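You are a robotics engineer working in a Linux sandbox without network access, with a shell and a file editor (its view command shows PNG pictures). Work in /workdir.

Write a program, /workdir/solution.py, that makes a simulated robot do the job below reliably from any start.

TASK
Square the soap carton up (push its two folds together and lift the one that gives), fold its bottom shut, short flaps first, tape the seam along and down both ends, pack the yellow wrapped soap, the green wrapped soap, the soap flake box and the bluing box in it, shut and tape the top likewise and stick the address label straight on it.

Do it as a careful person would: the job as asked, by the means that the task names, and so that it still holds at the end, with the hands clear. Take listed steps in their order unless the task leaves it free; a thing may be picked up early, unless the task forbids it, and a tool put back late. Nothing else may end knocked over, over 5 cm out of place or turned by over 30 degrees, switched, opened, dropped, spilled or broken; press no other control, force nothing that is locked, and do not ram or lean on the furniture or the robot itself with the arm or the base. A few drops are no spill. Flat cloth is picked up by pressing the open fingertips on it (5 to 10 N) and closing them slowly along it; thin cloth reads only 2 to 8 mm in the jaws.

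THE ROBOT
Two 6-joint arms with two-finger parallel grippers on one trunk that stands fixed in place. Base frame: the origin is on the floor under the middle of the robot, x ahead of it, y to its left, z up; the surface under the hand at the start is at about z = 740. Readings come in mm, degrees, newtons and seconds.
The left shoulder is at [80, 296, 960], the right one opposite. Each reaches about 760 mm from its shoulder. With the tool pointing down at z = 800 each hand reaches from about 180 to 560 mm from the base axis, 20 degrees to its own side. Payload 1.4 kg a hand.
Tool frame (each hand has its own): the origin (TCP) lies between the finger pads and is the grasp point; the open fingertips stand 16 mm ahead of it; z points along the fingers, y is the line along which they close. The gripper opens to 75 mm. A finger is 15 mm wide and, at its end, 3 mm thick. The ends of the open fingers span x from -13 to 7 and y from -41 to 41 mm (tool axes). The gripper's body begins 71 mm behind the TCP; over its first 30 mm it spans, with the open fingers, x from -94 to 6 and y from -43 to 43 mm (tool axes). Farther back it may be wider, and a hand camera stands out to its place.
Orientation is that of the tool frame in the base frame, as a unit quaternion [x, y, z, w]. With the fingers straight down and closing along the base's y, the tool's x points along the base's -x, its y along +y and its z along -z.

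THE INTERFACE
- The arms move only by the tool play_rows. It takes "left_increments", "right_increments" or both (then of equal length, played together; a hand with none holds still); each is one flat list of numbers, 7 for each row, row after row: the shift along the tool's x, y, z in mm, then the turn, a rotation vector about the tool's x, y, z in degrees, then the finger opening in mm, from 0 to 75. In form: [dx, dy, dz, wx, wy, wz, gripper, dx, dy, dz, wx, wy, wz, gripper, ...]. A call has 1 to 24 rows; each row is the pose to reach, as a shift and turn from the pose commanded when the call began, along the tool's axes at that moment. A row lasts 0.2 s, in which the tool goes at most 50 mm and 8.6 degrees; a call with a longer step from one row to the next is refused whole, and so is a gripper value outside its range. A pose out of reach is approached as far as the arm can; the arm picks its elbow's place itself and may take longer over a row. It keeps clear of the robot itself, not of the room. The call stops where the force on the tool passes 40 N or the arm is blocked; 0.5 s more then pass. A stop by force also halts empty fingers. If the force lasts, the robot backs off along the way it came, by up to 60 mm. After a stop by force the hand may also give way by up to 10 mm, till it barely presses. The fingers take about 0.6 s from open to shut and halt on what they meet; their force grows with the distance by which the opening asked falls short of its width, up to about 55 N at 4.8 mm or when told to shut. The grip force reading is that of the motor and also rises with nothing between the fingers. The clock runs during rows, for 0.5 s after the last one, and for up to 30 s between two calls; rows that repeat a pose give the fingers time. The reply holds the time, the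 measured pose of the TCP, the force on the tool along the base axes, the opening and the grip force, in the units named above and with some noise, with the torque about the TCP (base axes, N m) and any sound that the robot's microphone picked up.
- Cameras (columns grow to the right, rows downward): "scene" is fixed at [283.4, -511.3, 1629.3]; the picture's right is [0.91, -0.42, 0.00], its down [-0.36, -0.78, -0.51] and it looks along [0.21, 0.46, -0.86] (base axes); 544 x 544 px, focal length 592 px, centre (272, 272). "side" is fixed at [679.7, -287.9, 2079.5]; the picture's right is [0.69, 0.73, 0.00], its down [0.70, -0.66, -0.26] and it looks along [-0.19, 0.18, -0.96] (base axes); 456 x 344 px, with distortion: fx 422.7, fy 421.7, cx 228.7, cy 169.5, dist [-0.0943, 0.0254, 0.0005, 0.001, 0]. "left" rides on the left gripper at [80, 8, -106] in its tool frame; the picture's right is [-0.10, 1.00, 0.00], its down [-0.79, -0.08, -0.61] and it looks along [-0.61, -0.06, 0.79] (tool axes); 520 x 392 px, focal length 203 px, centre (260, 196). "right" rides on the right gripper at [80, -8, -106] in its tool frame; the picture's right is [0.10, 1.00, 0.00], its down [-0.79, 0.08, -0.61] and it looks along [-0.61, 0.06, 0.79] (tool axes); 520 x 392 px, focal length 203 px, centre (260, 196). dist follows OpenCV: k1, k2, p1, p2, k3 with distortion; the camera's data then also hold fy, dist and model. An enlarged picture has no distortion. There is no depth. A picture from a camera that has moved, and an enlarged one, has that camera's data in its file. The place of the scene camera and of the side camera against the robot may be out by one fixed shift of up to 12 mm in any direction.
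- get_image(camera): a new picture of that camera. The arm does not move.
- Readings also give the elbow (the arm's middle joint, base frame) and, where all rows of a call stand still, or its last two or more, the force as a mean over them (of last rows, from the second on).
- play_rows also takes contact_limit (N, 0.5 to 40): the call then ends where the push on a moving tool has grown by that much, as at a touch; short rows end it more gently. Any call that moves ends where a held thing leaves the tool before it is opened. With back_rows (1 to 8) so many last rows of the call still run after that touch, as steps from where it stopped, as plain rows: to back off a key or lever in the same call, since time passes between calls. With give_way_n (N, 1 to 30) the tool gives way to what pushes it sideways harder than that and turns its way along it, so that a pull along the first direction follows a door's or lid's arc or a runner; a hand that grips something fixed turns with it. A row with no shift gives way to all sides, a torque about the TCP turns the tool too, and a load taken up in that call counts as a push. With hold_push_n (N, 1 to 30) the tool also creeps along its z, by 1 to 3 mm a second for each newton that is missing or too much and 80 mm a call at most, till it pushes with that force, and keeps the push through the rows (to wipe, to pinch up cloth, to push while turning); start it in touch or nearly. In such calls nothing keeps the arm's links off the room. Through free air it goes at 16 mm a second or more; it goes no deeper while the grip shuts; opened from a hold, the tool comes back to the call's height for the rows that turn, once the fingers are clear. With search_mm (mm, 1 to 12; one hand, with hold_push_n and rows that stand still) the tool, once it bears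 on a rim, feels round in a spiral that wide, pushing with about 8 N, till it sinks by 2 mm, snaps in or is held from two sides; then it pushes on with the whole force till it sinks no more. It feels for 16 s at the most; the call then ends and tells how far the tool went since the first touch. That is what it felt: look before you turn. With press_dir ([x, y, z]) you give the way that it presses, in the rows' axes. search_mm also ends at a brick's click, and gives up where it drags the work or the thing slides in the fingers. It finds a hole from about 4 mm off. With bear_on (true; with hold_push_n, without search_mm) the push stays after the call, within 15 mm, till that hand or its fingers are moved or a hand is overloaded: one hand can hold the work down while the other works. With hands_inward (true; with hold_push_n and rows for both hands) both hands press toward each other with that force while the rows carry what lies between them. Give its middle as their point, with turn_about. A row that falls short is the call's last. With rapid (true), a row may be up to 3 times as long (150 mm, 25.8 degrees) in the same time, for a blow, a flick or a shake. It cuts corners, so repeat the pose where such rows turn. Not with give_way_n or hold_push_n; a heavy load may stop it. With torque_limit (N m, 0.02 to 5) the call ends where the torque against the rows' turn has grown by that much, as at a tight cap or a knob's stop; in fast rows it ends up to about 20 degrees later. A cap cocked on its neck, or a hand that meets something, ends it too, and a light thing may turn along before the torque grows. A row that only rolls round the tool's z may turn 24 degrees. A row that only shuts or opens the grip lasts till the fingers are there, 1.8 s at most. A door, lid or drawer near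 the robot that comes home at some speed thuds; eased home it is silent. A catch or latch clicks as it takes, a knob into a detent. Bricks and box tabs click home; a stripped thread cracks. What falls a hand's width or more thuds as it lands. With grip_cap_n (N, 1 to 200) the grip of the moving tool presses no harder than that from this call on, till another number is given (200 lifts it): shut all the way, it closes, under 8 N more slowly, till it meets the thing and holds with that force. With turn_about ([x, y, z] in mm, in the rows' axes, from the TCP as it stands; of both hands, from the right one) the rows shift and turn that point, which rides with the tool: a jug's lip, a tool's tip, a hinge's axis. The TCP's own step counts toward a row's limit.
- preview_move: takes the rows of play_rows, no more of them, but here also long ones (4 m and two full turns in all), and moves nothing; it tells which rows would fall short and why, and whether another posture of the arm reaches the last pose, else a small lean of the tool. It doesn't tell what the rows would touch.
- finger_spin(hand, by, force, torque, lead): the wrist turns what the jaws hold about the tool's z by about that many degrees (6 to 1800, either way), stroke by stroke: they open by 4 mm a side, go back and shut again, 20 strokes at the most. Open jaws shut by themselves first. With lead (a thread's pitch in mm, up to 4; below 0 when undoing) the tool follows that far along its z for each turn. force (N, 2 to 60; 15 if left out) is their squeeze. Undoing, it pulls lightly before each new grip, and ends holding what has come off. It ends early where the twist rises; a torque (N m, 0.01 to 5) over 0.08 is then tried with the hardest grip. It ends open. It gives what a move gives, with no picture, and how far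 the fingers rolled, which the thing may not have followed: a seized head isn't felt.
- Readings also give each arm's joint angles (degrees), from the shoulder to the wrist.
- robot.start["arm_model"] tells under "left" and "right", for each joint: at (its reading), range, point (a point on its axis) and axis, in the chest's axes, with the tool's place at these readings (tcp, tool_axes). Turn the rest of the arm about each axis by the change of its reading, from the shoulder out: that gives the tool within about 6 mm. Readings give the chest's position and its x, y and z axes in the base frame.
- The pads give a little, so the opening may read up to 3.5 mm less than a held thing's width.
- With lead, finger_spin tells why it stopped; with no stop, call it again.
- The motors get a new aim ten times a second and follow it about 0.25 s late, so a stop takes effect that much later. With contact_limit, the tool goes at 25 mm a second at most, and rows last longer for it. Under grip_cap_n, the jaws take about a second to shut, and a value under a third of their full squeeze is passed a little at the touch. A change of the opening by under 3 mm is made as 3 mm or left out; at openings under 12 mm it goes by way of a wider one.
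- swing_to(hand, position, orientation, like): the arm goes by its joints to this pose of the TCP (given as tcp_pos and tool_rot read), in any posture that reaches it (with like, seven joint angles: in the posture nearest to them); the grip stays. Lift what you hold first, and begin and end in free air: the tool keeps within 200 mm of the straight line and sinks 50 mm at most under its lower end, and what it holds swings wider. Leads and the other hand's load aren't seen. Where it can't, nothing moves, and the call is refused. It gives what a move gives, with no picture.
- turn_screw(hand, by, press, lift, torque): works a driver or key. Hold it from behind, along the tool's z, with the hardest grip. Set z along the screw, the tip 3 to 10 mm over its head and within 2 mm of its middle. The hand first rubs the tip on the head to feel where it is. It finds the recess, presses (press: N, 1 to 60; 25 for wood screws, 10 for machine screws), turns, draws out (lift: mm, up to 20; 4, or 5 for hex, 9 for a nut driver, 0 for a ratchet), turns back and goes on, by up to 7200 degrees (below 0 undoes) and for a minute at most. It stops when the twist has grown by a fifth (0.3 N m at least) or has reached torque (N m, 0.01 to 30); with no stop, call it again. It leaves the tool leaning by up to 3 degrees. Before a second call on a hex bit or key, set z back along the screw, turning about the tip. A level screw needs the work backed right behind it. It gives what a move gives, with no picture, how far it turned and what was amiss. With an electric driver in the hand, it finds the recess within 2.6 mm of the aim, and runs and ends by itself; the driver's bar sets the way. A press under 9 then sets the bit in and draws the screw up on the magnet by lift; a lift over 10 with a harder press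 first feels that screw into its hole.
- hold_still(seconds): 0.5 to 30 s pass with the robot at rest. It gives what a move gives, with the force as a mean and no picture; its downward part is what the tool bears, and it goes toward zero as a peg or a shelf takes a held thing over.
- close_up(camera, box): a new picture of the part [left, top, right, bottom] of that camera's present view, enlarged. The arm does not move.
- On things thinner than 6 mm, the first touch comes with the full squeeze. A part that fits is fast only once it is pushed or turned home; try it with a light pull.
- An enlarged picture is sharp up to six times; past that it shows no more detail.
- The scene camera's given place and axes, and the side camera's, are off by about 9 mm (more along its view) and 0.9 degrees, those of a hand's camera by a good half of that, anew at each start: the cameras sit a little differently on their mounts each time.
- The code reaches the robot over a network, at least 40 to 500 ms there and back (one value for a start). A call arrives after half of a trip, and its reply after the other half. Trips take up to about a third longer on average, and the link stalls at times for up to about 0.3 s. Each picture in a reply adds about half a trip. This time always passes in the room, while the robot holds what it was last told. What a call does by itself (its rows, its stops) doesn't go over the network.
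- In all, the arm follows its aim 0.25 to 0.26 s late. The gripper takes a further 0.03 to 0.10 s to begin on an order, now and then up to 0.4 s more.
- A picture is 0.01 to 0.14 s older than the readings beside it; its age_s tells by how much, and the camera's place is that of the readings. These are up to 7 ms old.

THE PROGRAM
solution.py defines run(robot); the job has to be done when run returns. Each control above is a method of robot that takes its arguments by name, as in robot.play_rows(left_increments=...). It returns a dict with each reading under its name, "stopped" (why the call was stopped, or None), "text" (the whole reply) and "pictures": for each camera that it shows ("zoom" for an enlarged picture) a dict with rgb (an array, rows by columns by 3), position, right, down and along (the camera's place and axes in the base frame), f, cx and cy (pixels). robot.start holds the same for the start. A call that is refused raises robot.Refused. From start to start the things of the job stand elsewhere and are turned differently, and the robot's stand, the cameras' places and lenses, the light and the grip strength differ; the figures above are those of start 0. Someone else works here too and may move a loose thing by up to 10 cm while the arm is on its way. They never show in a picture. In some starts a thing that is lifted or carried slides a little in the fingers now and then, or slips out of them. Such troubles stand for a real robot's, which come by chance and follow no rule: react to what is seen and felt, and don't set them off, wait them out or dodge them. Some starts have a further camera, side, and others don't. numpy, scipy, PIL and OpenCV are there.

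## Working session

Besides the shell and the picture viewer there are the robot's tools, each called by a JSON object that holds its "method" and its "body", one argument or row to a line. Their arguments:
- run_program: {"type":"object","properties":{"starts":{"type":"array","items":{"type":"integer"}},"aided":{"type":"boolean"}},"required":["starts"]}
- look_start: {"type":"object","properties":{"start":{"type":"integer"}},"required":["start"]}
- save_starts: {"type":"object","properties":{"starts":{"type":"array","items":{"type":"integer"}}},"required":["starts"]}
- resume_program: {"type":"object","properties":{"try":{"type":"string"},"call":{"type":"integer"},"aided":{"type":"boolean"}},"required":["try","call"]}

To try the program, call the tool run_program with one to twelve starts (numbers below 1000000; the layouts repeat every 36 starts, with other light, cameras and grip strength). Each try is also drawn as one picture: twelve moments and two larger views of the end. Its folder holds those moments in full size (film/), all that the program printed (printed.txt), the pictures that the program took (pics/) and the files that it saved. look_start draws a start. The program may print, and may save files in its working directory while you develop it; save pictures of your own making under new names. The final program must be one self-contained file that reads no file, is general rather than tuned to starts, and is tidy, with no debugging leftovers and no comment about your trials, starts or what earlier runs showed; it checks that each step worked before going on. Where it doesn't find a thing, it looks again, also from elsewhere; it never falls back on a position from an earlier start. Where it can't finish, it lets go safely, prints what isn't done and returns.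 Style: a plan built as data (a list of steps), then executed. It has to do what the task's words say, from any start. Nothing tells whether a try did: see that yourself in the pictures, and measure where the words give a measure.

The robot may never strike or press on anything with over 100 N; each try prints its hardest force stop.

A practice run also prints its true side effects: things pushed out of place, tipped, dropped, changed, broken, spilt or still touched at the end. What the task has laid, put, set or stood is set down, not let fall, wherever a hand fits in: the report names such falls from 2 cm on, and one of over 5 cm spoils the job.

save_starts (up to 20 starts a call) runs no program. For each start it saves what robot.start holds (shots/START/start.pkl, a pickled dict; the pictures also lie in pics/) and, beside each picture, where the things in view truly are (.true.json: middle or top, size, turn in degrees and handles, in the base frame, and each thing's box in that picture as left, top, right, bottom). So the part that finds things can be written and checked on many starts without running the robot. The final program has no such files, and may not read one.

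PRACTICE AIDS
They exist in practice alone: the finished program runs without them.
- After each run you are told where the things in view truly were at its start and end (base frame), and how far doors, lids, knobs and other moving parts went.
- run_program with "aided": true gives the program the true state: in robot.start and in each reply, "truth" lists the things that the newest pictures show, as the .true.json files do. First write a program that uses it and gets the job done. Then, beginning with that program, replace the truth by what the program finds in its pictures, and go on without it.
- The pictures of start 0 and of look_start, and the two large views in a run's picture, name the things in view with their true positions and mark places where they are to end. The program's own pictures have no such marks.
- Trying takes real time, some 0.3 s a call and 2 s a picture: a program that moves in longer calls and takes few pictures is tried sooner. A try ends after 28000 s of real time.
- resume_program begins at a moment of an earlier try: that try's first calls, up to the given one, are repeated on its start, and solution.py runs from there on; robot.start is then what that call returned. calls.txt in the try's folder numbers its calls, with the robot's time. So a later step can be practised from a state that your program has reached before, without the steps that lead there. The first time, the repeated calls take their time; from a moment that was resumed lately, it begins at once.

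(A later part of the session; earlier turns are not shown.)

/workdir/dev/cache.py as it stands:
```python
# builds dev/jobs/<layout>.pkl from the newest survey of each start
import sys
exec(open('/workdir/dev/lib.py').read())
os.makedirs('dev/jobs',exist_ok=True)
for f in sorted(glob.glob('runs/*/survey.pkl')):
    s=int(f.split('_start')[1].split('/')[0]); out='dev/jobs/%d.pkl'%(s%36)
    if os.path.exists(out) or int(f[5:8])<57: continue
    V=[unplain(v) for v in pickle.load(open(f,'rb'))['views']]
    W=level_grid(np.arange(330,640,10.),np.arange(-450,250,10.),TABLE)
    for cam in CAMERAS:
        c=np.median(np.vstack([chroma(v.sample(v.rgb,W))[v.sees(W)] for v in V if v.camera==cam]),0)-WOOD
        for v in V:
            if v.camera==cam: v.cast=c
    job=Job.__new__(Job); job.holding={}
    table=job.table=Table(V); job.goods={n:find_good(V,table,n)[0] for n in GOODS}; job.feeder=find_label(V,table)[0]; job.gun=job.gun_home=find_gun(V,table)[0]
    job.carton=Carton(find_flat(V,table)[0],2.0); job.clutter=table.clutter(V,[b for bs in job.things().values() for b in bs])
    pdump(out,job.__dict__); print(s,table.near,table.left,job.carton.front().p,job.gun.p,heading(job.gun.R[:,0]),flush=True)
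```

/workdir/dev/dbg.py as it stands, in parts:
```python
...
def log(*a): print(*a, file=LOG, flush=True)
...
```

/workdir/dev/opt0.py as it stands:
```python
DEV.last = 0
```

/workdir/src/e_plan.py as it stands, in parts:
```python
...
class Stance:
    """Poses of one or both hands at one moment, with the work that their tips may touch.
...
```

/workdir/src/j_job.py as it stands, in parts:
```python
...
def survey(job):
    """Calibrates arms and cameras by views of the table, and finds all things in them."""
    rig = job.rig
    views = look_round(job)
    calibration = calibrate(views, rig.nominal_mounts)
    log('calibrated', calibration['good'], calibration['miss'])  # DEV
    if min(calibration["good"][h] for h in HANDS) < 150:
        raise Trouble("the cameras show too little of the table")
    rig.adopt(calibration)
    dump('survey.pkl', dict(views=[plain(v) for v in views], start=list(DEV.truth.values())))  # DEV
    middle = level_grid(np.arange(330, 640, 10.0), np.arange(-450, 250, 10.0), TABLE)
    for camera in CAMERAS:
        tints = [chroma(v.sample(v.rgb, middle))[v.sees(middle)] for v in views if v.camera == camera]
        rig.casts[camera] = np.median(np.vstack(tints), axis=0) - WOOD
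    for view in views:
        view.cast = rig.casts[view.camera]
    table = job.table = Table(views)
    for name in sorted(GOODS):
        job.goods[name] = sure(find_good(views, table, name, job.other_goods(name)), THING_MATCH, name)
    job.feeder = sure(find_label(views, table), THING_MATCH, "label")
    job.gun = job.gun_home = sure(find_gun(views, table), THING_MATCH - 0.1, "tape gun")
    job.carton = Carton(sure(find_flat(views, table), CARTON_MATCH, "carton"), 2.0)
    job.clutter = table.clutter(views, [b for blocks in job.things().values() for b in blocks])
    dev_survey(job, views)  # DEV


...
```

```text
start 44: the program ran to its end; ended at 56 s after 20 calls; force stops 0; side effects: none; picture: runs/069_start44/film.png
truly, at the start (base frame, mm): soap carton middle [520.0, -156.0, 742.0], turned -88.0 degrees; wrapped soap middle [360.0, 79.0, 759.0], turned -116.0 degrees; soap carton inside top [476.0, -158.0, 828.0], turned -88.0 degrees; wrapped soap middle [385.0, 241.0, 759.0], turned 67.0 degrees; soap flake box middle [520.0, 45.0, 759.0], turned 157.0 degrees; bluing box middle [549.0, 241.0, 756.0], turned 148.0 degrees; address label middle [665.0, 124.0, 815.0], turned -72.0 degrees; soap carton left bottom flap middle [429.0, -124.0, 749.0], turned to 0.0 degrees (shut 90.0, open 0.0); soap carton front bottom flap middle [427.0, -160.0, 742.0], turned to 0.0 degrees (shut 90.0, open 0.0); soap carton left wall middle [519.0, -121.0, 749.0], turned to 2.0 degrees (shut 90.0, open 0.0); soap carton back bottom flap middle [433.0, -329.0, 752.0], turned to 0.0 degrees (shut 90.0, open 0.0); soap carton back wall middle [526.0, -326.0, 752.0], turned to 178.0 degrees (shut 90.0, open 0.0); soap carton left top flap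 middle [609.0, -118.0, 749.0], turned to 0.0 degrees (shut 90.0, open 0.0); soap carton front top flap middle [614.0, -153.0, 742.0], turned to 0.0 degrees (shut 90.0, open 0.0); soap carton back top flap middle [620.0, -323.0, 752.0], turned to 0.0 degrees (shut 90.0, open 0.0)
truly, at the end (base frame, mm): soap carton middle [520.0, -156.0, 742.0], turned -88.0 degrees; wrapped soap middle [360.0, 79.0, 759.0], turned -116.0 degrees; soap carton inside top [476.0, -158.0, 828.0], turned -88.0 degrees; wrapped soap middle [385.0, 241.0, 759.0], turned 67.0 degrees; soap flake box middle [520.0, 45.0, 759.0], turned 157.0 degrees; bluing box middle [549.0, 241.0, 756.0], turned 148.0 degrees; address label middle [665.0, 124.0, 815.0], turned -72.0 degrees; soap carton left bottom flap middle [429.0, -124.0, 749.0], turned to 0.0 degrees (shut 90.0, open 0.0); soap carton front bottom flap middle [427.0, -160.0, 742.0], turned to 0.0 degrees (shut 90.0, open 0.0); soap carton left wall middle [519.0, -121.0, 749.0], turned to 2.0 degrees (shut 90.0, open 0.0); soap carton back bottom flap middle [433.0, -329.0, 752.0], turned to 0.0 degrees (shut 90.0, open 0.0); soap carton left top flap middle [609.0, -118.0, 749.0], turned to 0.0 degrees (shut 90.0, open 0.0); soap carton front top flap middle [614.0, -153.0, 742.0], turned to 0.0 degrees (shut 90.0, open 0.0); soap carton back wall middle [526.0, -326.0, 752.0], turned to 178.0 degrees (shut 90.0, open 0.0); label feeder middle [690.0, 132.0, 777.0], turned -72.0 degrees; soap carton back top flap middle [620.0, -323.0, 752.0], turned to 0.0 degrees (shut 90.0, open 0.0)
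truly, parts that move: soap carton left bottom flap turns from 90 (shut) to 0 (open) degrees: 0 at the start, 0 to 0 on the way, 0 at the end; soap carton front bottom flap turns from 90 (shut) to 0 (open) degrees: 0 at the start, 0 to 0 on the way, 0 at the end; soap carton left wall turns from 90 (shut) to 0 (open) degrees: 2 at the start, 2 to 2 on the way, 2 at the end; soap carton back bottom flap turns from 90 (shut) to 0 (open) degrees: 0 at the start, 0 to 0 on the way, 0 at the end; soap carton back wall turns from 90 (shut) to 0 (open) degrees: 178 at the start, 178 to 178 on the way, 178 at the end; soap carton left top flap turns from 90 (shut) to 0 (open) degrees: 0 at the start, 0 to 0 on the way, 0 at the end; soap carton front top flap turns from 90 (shut) to 0 (open) degrees: 0 at the start, 0 to 0 on the way, 0 at the end; soap carton back top flap turns from 90 (shut) to 0 (open) degrees: 0 at the start, 0 to 0 on the way, 0 at the end
The carton is packed, taped and labelled.

start 45: the program ran to its end; ended at 55 s after 20 calls; force stops 0; side effects: none; picture: runs/069_start45/film.png
truly, at the start (base frame, mm): soap carton middle [456.0, -147.0, 742.0], turned -94.0 degrees; wrapped soap middle [289.0, 44.0, 759.0], turned 93.0 degrees; soap carton inside top [411.0, -144.0, 828.0], turned -94.0 degrees; wrapped soap middle [386.0, 210.0, 759.0], turned -83.0 degrees; soap flake box middle [418.0, 79.0, 759.0], turned -52.0 degrees; bluing box middle [492.0, 260.0, 756.0], turned -152.0 degrees; address label middle [605.0, 70.0, 815.0], turned -85.0 degrees; soap carton left bottom flap middle [368.0, -106.0, 749.0], turned to 0.0 degrees (shut 90.0, open 0.0); soap carton front bottom flap middle [362.0, -141.0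, 742.0], turned to 0.0 degrees (shut 90.0, open 0.0); soap carton left wall middle [458.0, -112.0, 749.0], turned to 2.0 degrees (shut 90.0, open 0.0); soap carton back bottom flap middle [351.0, -310.0, 752.0], turned to 0.0 degrees (shut 90.0, open 0.0); soap carton left top flap middle [548.0, -117.0, 749.0], turned to 0.0 degrees (shut 90.0, open 0.0); soap carton back wall middle [445.0, -316.0, 752.0], turned to 178.0 degrees (shut 90.0, open 0.0); soap carton front top flap middle [549.0, -153.0, 742.0], turned to 0.0 degrees (shut 90.0, open 0.0); label feeder middle [630.0, 72.0, 777.0], turned -85.0 degrees; soap carton back top flap middle [539.0, -322.0, 752.0], turned to 0.0 degrees (shut 90.0, open 0.0)
truly, at the end (base frame, mm): soap carton middle [456.0, -147.0, 742.0], turned -94.0 degrees; wrapped soap middle [289.0, 44.0, 759.0], turned 93.0 degrees; soap carton inside top [411.0, -144.0, 828.0], turned -94.0 degrees; wrapped soap middle [386.0, 210.0, 759.0], turned -83.0 degrees; soap flake box middle [418.0, 79.0, 759.0], turned -52.0 degrees; bluing box middle [492.0, 260.0, 756.0], turned -152.0 degrees; address label middle [605.0, 70.0, 815.0], turned -85.0 degrees; soap carton left bottom flap middle [368.0, -106.0, 749.0], turned to 0.0 degrees (shut 90.0, open 0.0); soap carton front bottom flap middle [362.0, -141.0, 742.0], turned to 0.0 degrees (shut 90.0, open 0.0); soap carton left wall middle [458.0, -112.0, 749.0], turned to 2.0 degrees (shut 90.0, open 0.0); soap carton left top flap middle [548.0, -117.0, 749.0], turned to 0.0 degrees (shut 90.0, open 0.0); soap carton front top flap middle [549.0, -153.0, 742.0], turned to 0.0 degrees (shut 90.0, open 0.0); soap carton back bottom flap middle [351.0, -310.0, 752.0], turned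 to 0.0 degrees (shut 90.0, open 0.0); soap carton back wall middle [445.0, -316.0, 752.0], turned to 178.0 degrees (shut 90.0, open 0.0); label feeder middle [630.0, 72.0, 777.0], turned -85.0 degrees; soap carton back top flap middle [539.0, -322.0, 752.0], turned to 0.0 degrees (shut 90.0, open 0.0)
truly, parts that move: soap carton left bottom flap turns from 90 (shut) to 0 (open) degrees: 0 at the start, 0 to 0 on the way, 0 at the end; soap carton front bottom flap turns from 90 (shut) to 0 (open) degrees: 0 at the start, 0 to 0 on the way, 0 at the end; soap carton left wall turns from 90 (shut) to 0 (open) degrees: 2 at the start, 2 to 2 on the way, 2 at the end; soap carton back bottom flap turns from 90 (shut) to 0 (open) degrees: 0 at the start, 0 to 0 on the way, 0 at the end; soap carton left top flap turns from 90 (shut) to 0 (open) degrees: 0 at the start, 0 to 0 on the way, 0 at the end; soap carton back wall turns from 90 (shut) to 0 (open) degrees: 178 at the start, 178 to 178 on the way, 178 at the end; soap carton front top flap turns from 90 (shut) to 0 (open) degrees: 0 at the start, 0 to 0 on the way, 0 at the end; soap carton back top flap turns from 90 (shut) to 0 (open) degrees: 0 at the start, 0 to 0 on the way, 0 at the end
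The carton is packed, taped and labelled.

start 46: the program ran to its end; ended at 58 s after 20 calls; force stops 0; side effects: none; picture: runs/069_start46/film.png
truly, at the start (base frame, mm): wrapped soap middle [333.0, 8.0, 759.0], turned 3.0 degrees; soap carton inside top [364.0, -223.0, 828.0], turned -79.0 degrees; wrapped soap middle [439.0, 243.0, 759.0], turned -163.0 degrees; soap flake box middle [377.0, 78.0, 759.0], turned -2.0 degrees; bluing box middle [494.0, 135.0, 756.0], turned -26.0 degrees; address label middle [616.0, 109.0, 815.0], turned -69.0 degrees; soap carton left bottom flap middle [313.0, -197.0, 749.0], turned to 0.0 degrees (shut 90.0, open 0.0); soap carton front bottom flap middle [316.0, -233.0, 742.0], turned to 0.0 degrees (shut 90.0, open 0.0); soap carton left wall middle [401.0, -180.0, 749.0], turned to 2.0 degrees (shut 90.0, open 0.0); soap carton left top flap middle [489.0, -162.0, 749.0], turned to 0.0 degrees (shut 90.0, open 0.0); soap carton front top flap middle [500.0, -195.0, 742.0], turned to 0.0 degrees (shut 90.0, open 0.0); soap carton back bottom flap middle [350.0, -399.0, 752.0], turned to 0.0 degrees (shut 90.0, open 0.0); soap carton back wall middle [442.0, -381.0, 752.0], turned to 178.0 degrees (shut 90.0, open 0.0); soap carton right bottom flap middle [360.0, -433.0, 745.0], turned to -0.0 degrees (shut 90.0, open 0.0); soap carton right wall middle [449.0, -415.0, 745.0], turned to 2.0 degrees (shut 90.0, open 0.0); soap carton back top flap middle [534.0, -362.0, 752.0], turned to 0.0 degrees (shut 90.0, open 0.0)
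truly, at the end (base frame, mm): soap carton middle [408.0, -214.0, 742.0], turned -79.0 degrees; wrapped soap middle [333.0, 8.0, 759.0], turned 3.0 degrees; soap carton inside top [364.0, -223.0, 828.0], turned -79.0 degrees; wrapped soap middle [439.0, 243.0, 759.0], turned -163.0 degrees; soap flake box middle [377.0, 78.0, 759.0], turned -2.0 degrees; bluing box middle [494.0, 135.0, 756.0], turned -26.0 degrees; address label middle [616.0, 109.0, 815.0], turned -69.0 degrees; soap carton left wall middle [401.0, -180.0, 749.0], turned to 2.0 degrees (shut 90.0, open 0.0); soap carton left bottom flap middle [313.0, -197.0, 749.0], turned to 0.0 degrees (shut 90.0, open 0.0); soap carton left top flap middle [489.0, -162.0, 749.0], turned to 0.0 degrees (shut 90.0, open 0.0); soap carton front bottom flap middle [316.0, -233.0, 742.0], turned to 0.0 degrees (shut 90.0, open 0.0); soap carton front top flap middle [500.0, -195.0, 742.0], turned to 0.0 degrees (shut 90.0, open 0.0); label feeder middle [640.0, 119.0, 777.0], turned -69.0 degrees; soap carton back wall middle [442.0, -381.0, 752.0], turned to 178.0 degrees (shut 90.0, open 0.0); soap carton back bottom flap middle [350.0, -399.0, 752.0], turned to 0.0 degrees (shut 90.0, open 0.0); soap carton back top flap middle [534.0, -362.0, 752.0], turned to 0.0 degrees (shut 90.0, open 0.0)
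truly, parts that move: soap carton left bottom flap turns from 90 (shut) to 0 (open) degrees: 0 at the start, 0 to 0 on the way, 0 at the end; soap carton front bottom flap turns from 90 (shut) to 0 (open) degrees: 0 at the start, 0 to 0 on the way, 0 at the end; soap carton left wall turns from 90 (shut) to 0 (open) degrees: 2 at the start, 2 to 2 on the way, 2 at the end; soap carton left top flap turns from 90 (shut) to 0 (open) degrees: 0 at the start, 0 to 0 on the way, 0 at the end; soap carton front top flap turns from 90 (shut) to 0 (open) degrees: 0 at the start, 0 to 0 on the way, 0 at the end; soap carton back bottom flap turns from 90 (shut) to 0 (open) degrees: 0 at the start, 0 to 0 on the way, 0 at the end; soap carton back wall turns from 90 (shut) to 0 (open) degrees: 178 at the start, 178 to 178 on the way, 178 at the end; soap carton right bottom flap turns from 90 (shut) to 0 (open) degrees: -0 at the start, -0 to -0 on the way, -0 at the end
The carton is packed, taped and labelled.

start 47: the program ran to its end; ended at 53 s after 20 calls; force stops 0; side effects: none; picture: runs/069_start47/film.png
truly, at the start (base frame, mm): wrapped soap middle [379.0, -20.0, 759.0], turned -178.0 degrees; soap carton inside top [356.0, -197.0, 828.0], turned -83.0 degrees; wrapped soap middle [381.0, 127.0, 759.0], turned 53.0 degrees; soap flake box middle [527.0, 180.0, 759.0], turned -106.0 degrees; bluing box middle [551.0, 59.0, 756.0], turned 83.0 degrees; address label middle [663.0, -14.0, 815.0], turned -78.0 degrees; soap carton left bottom flap middle [307.0, -168.0, 749.0], turned to 0.0 degrees (shut 90.0, open 0.0); soap carton front bottom flap middle [307.0, -204.0, 742.0], turned to 0.0 degrees (shut 90.0, open 0.0);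 soap carton left wall middle [396.0, -157.0, 749.0], turned to 2.0 degrees (shut 90.0, open 0.0); soap carton back bottom flap middle [329.0, -372.0, 752.0], turned to 0.0 degrees (shut 90.0, open 0.0); soap carton left top flap middle [485.0, -146.0, 749.0], turned to 0.0 degrees (shut 90.0, open 0.0); soap carton back wall middle [422.0, -360.0, 752.0], turned to 178.0 degrees (shut 90.0, open 0.0); soap carton front top flap middle [493.0, -180.0, 742.0], turned to 0.0 degrees (shut 90.0, open 0.0); soap carton back top flap middle [515.0, -349.0, 752.0], turned to 0.0 degrees (shut 90.0, open 0.0)
truly, at the end (base frame, mm): soap carton middle [400.0, -192.0, 742.0], turned -83.0 degrees; wrapped soap middle [379.0, -20.0, 759.0], turned -178.0 degrees; soap carton inside top [356.0, -197.0, 828.0], turned -83.0 degrees; wrapped soap middle [381.0, 127.0, 759.0], turned 53.0 degrees; soap flake box middle [527.0, 180.0, 759.0], turned -106.0 degrees; bluing box middle [551.0, 59.0, 756.0], turned 83.0 degrees; address label middle [663.0, -14.0, 815.0], turned -78.0 degrees; soap carton left wall middle [396.0, -157.0, 749.0], turned to 2.0 degrees (shut 90.0, open 0.0); soap carton left bottom flap middle [307.0, -168.0, 749.0], turned to 0.0 degrees (shut 90.0, open 0.0); soap carton front bottom flap middle [307.0, -204.0, 742.0], turned to 0.0 degrees (shut 90.0, open 0.0); soap carton left top flap middle [485.0, -146.0, 749.0], turned to 0.0 degrees (shut 90.0, open 0.0); soap carton front top flap middle [493.0, -180.0, 742.0], turned to 0.0 degrees (shut 90.0, open 0.0); soap carton back wall middle [422.0, -360.0, 752.0], turned to 178.0 degrees (shut 90.0, open 0.0); soap carton back bottom flap middle [329.0, -372.0, 752.0], turned to 0.0 degrees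 (shut 90.0, open 0.0); soap carton back top flap middle [515.0, -349.0, 752.0], turned to 0.0 degrees (shut 90.0, open 0.0); label feeder middle [688.0, -9.0, 777.0], turned -78.0 degrees
truly, parts that move: soap carton left bottom flap turns from 90 (shut) to 0 (open) degrees: 0 at the start, 0 to 0 on the way, 0 at the end; soap carton front bottom flap turns from 90 (shut) to 0 (open) degrees: 0 at the start, 0 to 0 on the way, 0 at the end; soap carton left wall turns from 90 (shut) to 0 (open) degrees: 2 at the start, 2 to 2 on the way, 2 at the end; soap carton back bottom flap turns from 90 (shut) to 0 (open) degrees: 0 at the start, 0 to 0 on the way, 0 at the end; soap carton left top flap turns from 90 (shut) to 0 (open) degrees: 0 at the start, 0 to 0 on the way, 0 at the end; soap carton back wall turns from 90 (shut) to 0 (open) degrees: 178 at the start, 178 to 178 on the way, 178 at the end; soap carton front top flap turns from 90 (shut) to 0 (open) degrees: 0 at the start, 0 to 0 on the way, 0 at the end; soap carton back top flap turns from 90 (shut) to 0 (open) degrees: 0 at the start, 0 to 0 on the way, 0 at the end
The carton is packed, taped and labelled.

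start 48: the program ran to its end; ended at 53 s after 20 calls; force stops 0; side effects: none; picture: runs/069_start48/film.png
truly, at the start (base frame, mm): wrapped soap middle [320.0, -39.0, 759.0], turned 27.0 degrees; soap carton inside top [454.0, -197.0, 828.0], turned -104.0 degrees; wrapped soap middle [345.0, 158.0, 759.0], turned -39.0 degrees; soap flake box middle [445.0, -9.0, 759.0], turned -17.0 degrees; bluing box middle [488.0, 88.0, 756.0], turned 65.0 degrees; address label middle [594.0, 69.0, 815.0], turned -105.0 degrees; soap carton front bottom flap middle [407.0, -185.0, 742.0], turned to 0.0 degrees (shut 90.0, open 0.0); soap carton left bottom flap middle [419.0, -152.0, 749.0], turned to 0.0 degrees (shut 90.0, open 0.0); soap carton back bottom flap middle [365.0, -349.0, 752.0], turned to 0.0 degrees (shut 90.0, open 0.0); soap carton right bottom flap middle [360.0, -384.0, 745.0], turned to -0.0 degrees (shut 90.0, open 0.0); soap carton left wall middle [506.0, -174.0, 749.0], turned to 2.0 degrees (shut 90.0, open 0.0); soap carton back wall middle [456.0, -372.0, 752.0], turned to 178.0 degrees (shut 90.0, open 0.0); soap carton right wall middle [447.0, -407.0, 745.0], turned to 2.0 degrees (shut 90.0, open 0.0); soap carton front top flap middle [589.0, -231.0, 742.0], turned to 0.0 degrees (shut 90.0, open 0.0); soap carton left top flap middle [594.0, -196.0, 749.0], turned to 0.0 degrees (shut 90.0, open 0.0); soap carton back top flap middle [547.0, -395.0, 752.0], turned to 0.0 degrees (shut 90.0, open 0.0)
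truly, at the end (base frame, mm): soap carton middle [498.0, -208.0, 742.0], turned -104.0 degrees; wrapped soap middle [320.0, -39.0, 759.0], turned 27.0 degrees; soap carton inside top [454.0, -197.0, 828.0], turned -104.0 degrees; wrapped soap middle [345.0, 158.0, 759.0], turned -39.0 degrees; soap flake box middle [445.0, -9.0, 759.0], turned -17.0 degrees; bluing box middle [488.0, 88.0, 756.0], turned 65.0 degrees; address label middle [594.0, 69.0, 815.0], turned -105.0 degrees; soap carton left bottom flap middle [419.0, -152.0, 749.0], turned to 0.0 degrees (shut 90.0, open 0.0); soap carton front bottom flap middle [407.0, -185.0, 742.0], turned to 0.0 degrees (shut 90.0, open 0.0); soap carton left wall middle [506.0, -174.0, 749.0], turned to 2.0 degrees (shut 90.0, open 0.0); label feeder middle [619.0, 62.0, 777.0], turned -105.0 degrees; soap carton back bottom flap middle [365.0, -349.0, 752.0], turned to 0.0 degrees (shut 90.0, open 0.0); soap carton left top flap middle [594.0, -196.0, 749.0], turned to 0.0 degrees (shut 90.0, open 0.0); soap carton front top flap middle [589.0, -231.0, 742.0], turned to 0.0 degrees (shut 90.0, open 0.0); soap carton back wall middle [456.0, -372.0, 752.0], turned to 178.0 degrees (shut 90.0, open 0.0); soap carton right bottom flap middle [360.0, -384.0, 745.0], turned to -0.0 degrees (shut 90.0, open 0.0)
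truly, parts that move: soap carton front bottom flap turns from 90 (shut) to 0 (open) degrees: 0 at the start, 0 to 0 on the way, 0 at the end; soap carton left bottom flap turns from 90 (shut) to 0 (open) degrees: 0 at the start, 0 to 0 on the way, 0 at the end; soap carton back bottom flap turns from 90 (shut) to 0 (open) degrees: 0 at the start, 0 to 0 on the way, 0 at the end; soap carton right bottom flap turns from 90 (shut) to 0 (open) degrees: -0 at the start, -0 to -0 on the way, -0 at the end; soap carton left wall turns from 90 (shut) to 0 (open) degrees: 2 at the start, 2 to 2 on the way, 2 at the end; soap carton back wall turns from 90 (shut) to 0 (open) degrees: 178 at the start, 178 to 178 on the way, 178 at the end; soap carton right wall turns from 90 (shut) to 0 (open) degrees: 2 at the start, 2 to 2 on the way, 2 at the end; soap carton front top flap turns from 90 (shut) to 0 (open) degrees: 0 at the start, 0 to 0 on the way, 0 at the end
The carton is packed, taped and labelled.

start 49: the program ran to its end; ended at 59 s after 20 calls; force stops 0; side effects: none; picture: runs/069_start49/film.png
truly, at the start (base frame, mm): soap carton middle [451.0, -162.0, 742.0], turned -96.0 degrees; wrapped soap middle [457.0, 67.0, 759.0], turned 154.0 degrees; soap carton inside top [406.0, -157.0, 828.0], turned -96.0 degrees; wrapped soap middle [382.0, 178.0, 759.0], turned -108.0 degrees; soap flake box middle [567.0, 171.0, 759.0], turned -1.0 degrees; bluing box middle [494.0, 282.0, 756.0], turned -143.0 degrees; address label middle [702.0, 75.0, 815.0], turned -68.0 degrees; soap carton left bottom flap middle [365.0, -117.0, 749.0], turned to 0.0 degrees (shut 90.0, open 0.0); soap carton front bottom flap middle [357.0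, -152.0, 742.0], turned to 0.0 degrees (shut 90.0, open 0.0); soap carton left wall middle [454.0, -127.0, 749.0], turned to 2.0 degrees (shut 90.0, open 0.0); soap carton back bottom flap middle [339.0, -321.0, 752.0], turned to 0.0 degrees (shut 90.0, open 0.0); soap carton left top flap middle [544.0, -136.0, 749.0], turned to 0.0 degrees (shut 90.0, open 0.0); soap carton right bottom flap middle [339.0, -356.0, 745.0], turned to -0.0 degrees (shut 90.0, open 0.0); soap carton front top flap middle [544.0, -172.0, 742.0], turned to 0.0 degrees (shut 90.0, open 0.0); soap carton back wall middle [433.0, -331.0, 752.0], turned to 178.0 degrees (shut 90.0, open 0.0); soap carton right wall middle [429.0, -366.0, 745.0], turned to 2.0 degrees (shut 90.0, open 0.0)
truly, at the end (base frame, mm): soap carton middle [451.0, -162.0, 742.0], turned -96.0 degrees; wrapped soap middle [457.0, 67.0, 759.0], turned 154.0 degrees; soap carton inside top [406.0, -157.0, 828.0], turned -96.0 degrees; wrapped soap middle [382.0, 178.0, 759.0], turned -108.0 degrees; soap flake box middle [567.0, 171.0, 759.0], turned -1.0 degrees; bluing box middle [494.0, 282.0, 756.0], turned -143.0 degrees; address label middle [702.0, 75.0, 815.0], turned -68.0 degrees; soap carton left bottom flap middle [365.0, -117.0, 749.0], turned to 0.0 degrees (shut 90.0, open 0.0); soap carton front bottom flap middle [357.0, -152.0, 742.0], turned to 0.0 degrees (shut 90.0, open 0.0); soap carton left wall middle [454.0, -127.0, 749.0], turned to 2.0 degrees (shut 90.0, open 0.0); soap carton left top flap middle [544.0, -136.0, 749.0], turned to 0.0 degrees (shut 90.0, open 0.0); soap carton front top flap middle [544.0, -172.0, 742.0], turned to 0.0 degrees (shut 90.0, open 0.0); soap carton back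 bottom flap middle [339.0, -321.0, 752.0], turned to 0.0 degrees (shut 90.0, open 0.0); soap carton back wall middle [433.0, -331.0, 752.0], turned to 178.0 degrees (shut 90.0, open 0.0); soap carton right bottom flap middle [339.0, -356.0, 745.0], turned to -0.0 degrees (shut 90.0, open 0.0); soap carton right wall middle [429.0, -366.0, 745.0], turned to 2.0 degrees (shut 90.0, open 0.0)
truly, parts that move: soap carton left bottom flap turns from 90 (shut) to 0 (open) degrees: 0 at the start, 0 to 0 on the way, 0 at the end; soap carton front bottom flap turns from 90 (shut) to 0 (open) degrees: 0 at the start, 0 to 0 on the way, 0 at the end; soap carton left wall turns from 90 (shut) to 0 (open) degrees: 2 at the start, 2 to 2 on the way, 2 at the end; soap carton back bottom flap turns from 90 (shut) to 0 (open) degrees: 0 at the start, 0 to 0 on the way, 0 at the end; soap carton left top flap turns from 90 (shut) to 0 (open) degrees: 0 at the start, 0 to 0 on the way, 0 at the end; soap carton right bottom flap turns from 90 (shut) to 0 (open) degrees: -0 at the start, -0 to -0 on the way, -0 at the end; soap carton front top flap turns from 90 (shut) to 0 (open) degrees: 0 at the start, 0 to 0 on the way, 0 at the end; soap carton back wall turns from 90 (shut) to 0 (open) degrees: 178 at the start, 178 to 178 on the way, 178 at the end
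The carton is packed, taped and labelled.

start 50: the program ran to its end; ended at 54 s after 20 calls; force stops 0; side effects: none; picture: runs/069_start50/film.png
truly, at the start (base frame, mm): soap carton middle [516.0, -165.0, 742.0], turned -93.0 degrees; wrapped soap middle [467.0, 205.0, 759.0], turned -17.0 degrees; soap carton inside top [471.0, -163.0, 828.0], turned -93.0 degrees; wrapped soap middle [640.0, 212.0, 759.0], turned -157.0 degrees; soap flake box middle [739.0, -33.0, 759.0], turned 100.0 degrees; bluing box middle [615.0, 119.0, 756.0], turned -99.0 degrees; address label middle [695.0, 95.0, 815.0], turned -90.0 degrees; soap carton left bottom flap middle [427.0, -126.0, 749.0], turned to 0.0 degrees (shut 90.0, open 0.0); soap carton front bottom flap middle [422.0, -161.0, 742.0], turned to 0.0 degrees (shut 90.0, open 0.0); soap carton left wall middle [517.0, -130.0, 749.0], turned to 2.0 degrees (shut 90.0, open 0.0); soap carton back bottom flap middle [414.0, -330.0, 752.0], turned to 0.0 degrees (shut 90.0, open 0.0); soap carton back wall middle [508.0, -335.0, 752.0], turned to 178.0 degrees (shut 90.0, open 0.0); soap carton left top flap middle [607.0, -134.0, 749.0], turned to 0.0 degrees (shut 90.0, open 0.0); soap carton front top flap middle [609.0, -169.0, 742.0], turned to 0.0 degrees (shut 90.0, open 0.0); soap carton back top flap middle [602.0, -339.0, 752.0], turned to 0.0 degrees (shut 90.0, open 0.0)
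truly, at the end (base frame, mm): soap carton middle [516.0, -165.0, 742.0], turned -93.0 degrees; wrapped soap middle [467.0, 205.0, 759.0], turned -17.0 degrees; soap carton inside top [471.0, -163.0, 828.0], turned -93.0 degrees; wrapped soap middle [640.0, 212.0, 759.0], turned -157.0 degrees; soap flake box middle [739.0, -33.0, 759.0], turned 100.0 degrees; bluing box middle [615.0, 119.0, 756.0], turned -99.0 degrees; address label middle [695.0, 95.0, 815.0], turned -90.0 degrees; soap carton left bottom flap middle [427.0, -126.0, 749.0], turned to 0.0 degrees (shut 90.0, open 0.0); soap carton front bottom flap middle [422.0, -161.0, 742.0], turned to 0.0 degrees (shut 90.0, open 0.0); soap carton left wall middle [517.0, -130.0, 749.0], turned to 2.0 degrees (shut 90.0, open 0.0); soap carton back bottom flap middle [414.0, -330.0, 752.0], turned to 0.0 degrees (shut 90.0, open 0.0); soap carton left top flap middle [607.0, -134.0, 749.0], turned to 0.0 degrees (shut 90.0, open 0.0); soap carton front top flap middle [609.0, -169.0, 742.0], turned to 0.0 degrees (shut 90.0, open 0.0); soap carton back wall middle [508.0, -335.0, 752.0], turned to 178.0 degrees (shut 90.0, open 0.0); soap carton back top flap middle [602.0, -339.0, 752.0], turned to 0.0 degrees (shut 90.0, open 0.0); label feeder middle [721.0, 95.0, 777.0], turned -90.0 degrees
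truly, parts that move: soap carton left bottom flap turns from 90 (shut) to 0 (open) degrees: 0 at the start, 0 to 0 on the way, 0 at the end; soap carton front bottom flap turns from 90 (shut) to 0 (open) degrees: 0 at the start, 0 to 0 on the way, 0 at the end; soap carton left wall turns from 90 (shut) to 0 (open) degrees: 2 at the start, 2 to 2 on the way, 2 at the end; soap carton back bottom flap turns from 90 (shut) to 0 (open) degrees: 0 at the start, 0 to 0 on the way, 0 at the end; soap carton back wall turns from 90 (shut) to 0 (open) degrees: 178 at the start, 178 to 178 on the way, 178 at the end; soap carton left top flap turns from 90 (shut) to 0 (open) degrees: 0 at the start, 0 to 0 on the way, 0 at the end; soap carton front top flap turns from 90 (shut) to 0 (open) degrees: 0 at the start, 0 to 0 on the way, 0 at the end; soap carton back top flap turns from 90 (shut) to 0 (open) degrees: 0 at the start, 0 to 0 on the way, 0 at the end
The carton is packed, taped and labelled.

start 52: the program ran to its end; ended at 56 s after 20 calls; force stops 0; side effects: none; picture: runs/069_start52/film.png
truly, at the start (base frame, mm): soap carton middle [436.0, -172.0, 742.0], turned -69.0 degrees; wrapped soap middle [355.0, 176.0, 759.0], turned 92.0 degrees; soap carton inside top [394.0, -188.0, 828.0], turned -69.0 degrees; wrapped soap middle [534.0, 237.0, 759.0], turned -178.0 degrees; soap flake box middle [357.0, 40.0, 759.0], turned 80.0 degrees; bluing box middle [466.0, 113.0, 756.0], turned -9.0 degrees; address label middle [596.0, 57.0, 815.0], turned -91.0 degrees; soap carton left bottom flap middle [339.0, -172.0, 749.0], turned to 0.0 degrees (shut 90.0, open 0.0); soap carton front bottom flap middle [348.0, -206.0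, 742.0], turned to 0.0 degrees (shut 90.0, open 0.0); soap carton left wall middle [423.0, -140.0, 749.0], turned to 2.0 degrees (shut 90.0, open 0.0); soap carton left top flap middle [507.0, -107.0, 749.0], turned to 0.0 degrees (shut 90.0, open 0.0); soap carton front top flap middle [523.0, -139.0, 742.0], turned to 0.0 degrees (shut 90.0, open 0.0); soap carton back bottom flap middle [409.0, -365.0, 752.0], turned to 0.0 degrees (shut 90.0, open 0.0); soap carton back wall middle [497.0, -331.0, 752.0], turned to 178.0 degrees (shut 90.0, open 0.0); soap carton right bottom flap middle [425.0, -396.0, 745.0], turned to -0.0 degrees (shut 90.0, open 0.0); soap carton right wall middle [509.0, -364.0, 745.0], turned to 2.0 degrees (shut 90.0, open 0.0)
truly, at the end (base frame, mm): soap carton middle [436.0, -172.0, 742.0], turned -69.0 degrees; wrapped soap middle [355.0, 176.0, 759.0], turned 92.0 degrees; soap carton inside top [394.0, -188.0, 828.0], turned -69.0 degrees; wrapped soap middle [534.0, 237.0, 759.0], turned -178.0 degrees; soap flake box middle [357.0, 40.0, 759.0], turned 80.0 degrees; bluing box middle [466.0, 113.0, 756.0], turned -9.0 degrees; address label middle [596.0, 57.0, 815.0], turned -91.0 degrees; soap carton left wall middle [423.0, -140.0, 749.0], turned to 2.0 degrees (shut 90.0, open 0.0); soap carton left bottom flap middle [339.0, -172.0, 749.0], turned to 0.0 degrees (shut 90.0, open 0.0); soap carton front bottom flap middle [348.0, -206.0, 742.0], turned to 0.0 degrees (shut 90.0, open 0.0); soap carton left top flap middle [507.0, -107.0, 749.0], turned to 0.0 degrees (shut 90.0, open 0.0); soap carton front top flap middle [523.0, -139.0, 742.0], turned to 0.0 degrees (shut 90.0, open 0.0); label feeder middle [622.0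, 57.0, 777.0], turned -91.0 degrees; soap carton back wall middle [497.0, -331.0, 752.0], turned to 178.0 degrees (shut 90.0, open 0.0); soap carton back bottom flap middle [409.0, -365.0, 752.0], turned to 0.0 degrees (shut 90.0, open 0.0); soap carton back top flap middle [584.0, -297.0, 752.0], turned to 0.0 degrees (shut 90.0, open 0.0)
truly, parts that move: soap carton left bottom flap turns from 90 (shut) to 0 (open) degrees: 0 at the start, 0 to 0 on the way, 0 at the end; soap carton front bottom flap turns from 90 (shut) to 0 (open) degrees: 0 at the start, 0 to 0 on the way, 0 at the end; soap carton left wall turns from 90 (shut) to 0 (open) degrees: 2 at the start, 2 to 2 on the way, 2 at the end; soap carton left top flap turns from 90 (shut) to 0 (open) degrees: 0 at the start, 0 to 0 on the way, 0 at the end; soap carton front top flap turns from 90 (shut) to 0 (open) degrees: 0 at the start, 0 to 0 on the way, 0 at the end; soap carton back bottom flap turns from 90 (shut) to 0 (open) degrees: 0 at the start, 0 to 0 on the way, 0 at the end; soap carton back wall turns from 90 (shut) to 0 (open) degrees: 178 at the start, 178 to 178 on the way, 178 at the end; soap carton right bottom flap turns from 90 (shut) to 0 (open) degrees: -0 at the start, -0 to -0 on the way, -0 at the end
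The carton is packed, taped and labelled.

start 53: the program ran to its end; ended at 58 s after 20 calls; force stops 0; side effects: none; picture: runs/069_start53/film.png
truly, at the start (base frame, mm): soap carton middle [439.0, -228.0, 742.0], turned -90.0 degrees; wrapped soap middle [317.0, -32.0, 759.0], turned 7.0 degrees; soap carton inside top [394.0, -228.0, 828.0], turned -90.0 degrees; wrapped soap middle [517.0, 172.0, 759.0], turned 22.0 degrees; soap flake box middle [452.0, -10.0, 759.0], turned 174.0 degrees; bluing box middle [322.0, 131.0, 756.0], turned 13.0 degrees; address label middle [616.0, -19.0, 815.0], turned -107.0 degrees; soap carton left bottom flap middle [349.0, -192.0, 749.0], turned to 0.0 degrees (shut 90.0, open 0.0); soap carton front bottom flap middle [345.0, -227.0, 742.0], turned to 0.0 degrees (shut 90.0, open 0.0); soap carton left wall middle [439.0, -192.0, 749.0], turned to 2.0 degrees (shut 90.0, open 0.0); soap carton back bottom flap middle [345.0, -397.0, 752.0], turned to 0.0 degrees (shut 90.0, open 0.0); soap carton left top flap middle [529.0, -193.0, 749.0], turned to 0.0 degrees (shut 90.0, open 0.0); soap carton back wall middle [439.0, -397.0, 752.0], turned to 178.0 degrees (shut 90.0, open 0.0); soap carton front top flap middle [533.0, -228.0, 742.0], turned to 0.0 degrees (shut 90.0, open 0.0); soap carton back top flap middle [532.0, -398.0, 752.0], turned to 0.0 degrees (shut 90.0, open 0.0)
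truly, at the end (base frame, mm): soap carton middle [439.0, -228.0, 742.0], turned -90.0 degrees; wrapped soap middle [317.0, -32.0, 759.0], turned 7.0 degrees; soap carton inside top [394.0, -228.0, 828.0], turned -90.0 degrees; wrapped soap middle [517.0, 172.0, 759.0], turned 22.0 degrees; soap flake box middle [452.0, -10.0, 759.0], turned 174.0 degrees; bluing box middle [322.0, 131.0, 756.0], turned 13.0 degrees; address label middle [616.0, -19.0, 815.0], turned -107.0 degrees; soap carton left bottom flap middle [349.0, -192.0, 749.0], turned to 0.0 degrees (shut 90.0, open 0.0); soap carton left wall middle [439.0, -192.0, 749.0], turned to 2.0 degrees (shut 90.0, open 0.0); soap carton front bottom flap middle [345.0, -227.0, 742.0], turned to 0.0 degrees (shut 90.0, open 0.0); soap carton left top flap middle [529.0, -193.0, 749.0], turned to 0.0 degrees (shut 90.0, open 0.0); soap carton front top flap middle [533.0, -228.0, 742.0], turned to 0.0 degrees (shut 90.0, open 0.0); label feeder middle [640.0, -27.0, 777.0], turned -107.0 degrees; soap carton back bottom flap middle [345.0, -397.0, 752.0], turned to 0.0 degrees (shut 90.0, open 0.0); soap carton back wall middle [439.0, -397.0, 752.0], turned to 178.0 degrees (shut 90.0, open 0.0); soap carton back top flap middle [532.0, -398.0, 752.0], turned to 0.0 degrees (shut 90.0, open 0.0)
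truly, parts that move: soap carton left bottom flap turns from 90 (shut) to 0 (open) degrees: 0 at the start, 0 to 0 on the way, 0 at the end; soap carton front bottom flap turns from 90 (shut) to 0 (open) degrees: 0 at the start, 0 to 0 on the way, 0 at the end; soap carton left wall turns from 90 (shut) to 0 (open) degrees: 2 at the start, 2 to 2 on the way, 2 at the end; soap carton back bottom flap turns from 90 (shut) to 0 (open) degrees: 0 at the start, 0 to 0 on the way, 0 at the end; soap carton left top flap turns from 90 (shut) to 0 (open) degrees: 0 at the start, 0 to 0 on the way, 0 at the end; soap carton back wall turns from 90 (shut) to 0 (open) degrees: 178 at the start, 178 to 178 on the way, 178 at the end; soap carton front top flap turns from 90 (shut) to 0 (open) degrees: 0 at the start, 0 to 0 on the way, 0 at the end; soap carton back top flap turns from 90 (shut) to 0 (open) degrees: 0 at the start, 0 to 0 on the way, 0 at the end
The carton is packed, taped and labelled.
```

```bash
cd /workdir
for s in 41 42 43 44 45 46 47 48 49 50 52 53; do echo -n "$s "; grep "calibrated\|frame\|TROUBLE\| table" runs/069_start$s/log.txt | sed 's/  */ /g; s/carton.*//; s/calibrated//; s/[a-z]*.:/ /g' | tr '\n' ' ' | cut -c1-170; echo; done
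```

```text
41  {'  1626, '  973, '  85} 0.20699801038479881  table 287.5 452.5   frame [-5.1 -1.3 0. ] -0.03 resid [0.8 0.9 0.3 0.2 1.3 0.3 2.2] 

42  {'  1249, '  1234, '  101} 0.20063960237492925  table 252.5 257.5   frame [ 3.7 -2.5 0. ] 0.66 resid [0.3 1.6 0.2 0.8 0.7 0.8 2. ] 

43  {'  1584, '  1229, '  113} 0.18573614952990958  table 222.5 452.5   frame [-6.2 -0.1 0. ] 0.08 resid [1.2 0.9 0.7 0.6 0.3 0.7 1.7] 

44  {'  1244, '  1178, '  127} 0.21991197424714526  table 277.5 402.5   frame [-18.6 -1.6 0. ] 0.09 resid [1.5 1.1 1.2 0.5 1.7 4.1 0.6] 

45  {'  1414, '  1313, '  107} 0.20435307176862227  table 252.5 352.5   frame [ 6.6 -1.4 0. ] -0.10 resid [1.2 1. 0.3 1.2 0.1 1. 2. ] 

46  {'  1396, '  1204, '  163} 0.19934719535289516  table 252.5 347.5   frame [8.1 0.3 0. ] -0.92 resid [1.6 1.1 0.4 0.5 0.5 0.5 2.2] 

47  {'  1183, '  1191, '  147} 0.21726302172358014  table 292.5 307.5   frame [-3.5 -2. 0. ] 0.21 resid [0.6 1.1 0.5 0.5 0.5 1.3 1. ] 

48  {'  1102, '  1491, '  203} 0.2207891258666608  table 247.5 317.5   frame [-4.3 -1.2 0. ] 1.64 resid [0.8 0.7 0.4 0.8 1.2 2.8 0.7] 

49  {'  1414, '  1494, '  163} 0.2165864193996722  table 297.5 407.5   frame [ 2. -1.4 0. ] 0.24 resid [0.4 0.9 0.3 1.2 1.1 1.3 2.4] 

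50  {'  1480, '  1057, '  110} 0.22754086039418533  table 327.5 342.5   frame [-12.6 -3.3 0. ] -0.99 resid [0.6 0.5 2.1 1.7 1.2 1.8 0.5] 

52  {'  1314, '  1436, '  110} 0.22004421925599302  table 297.5 352.5   frame [3.8 1.5 0. ] -0.43 resid [0.9 0.6 0.3 0.4 0.2 1.2 1.8] 

53  {'  1246, '  1353, '  139} 0.21378614957853562  table 237.5 297.5   frame [-2.7 0.3 0. ] -1.35 resid [1.9 1.7 0.5 1. 0. 1.7 2. ] 
```

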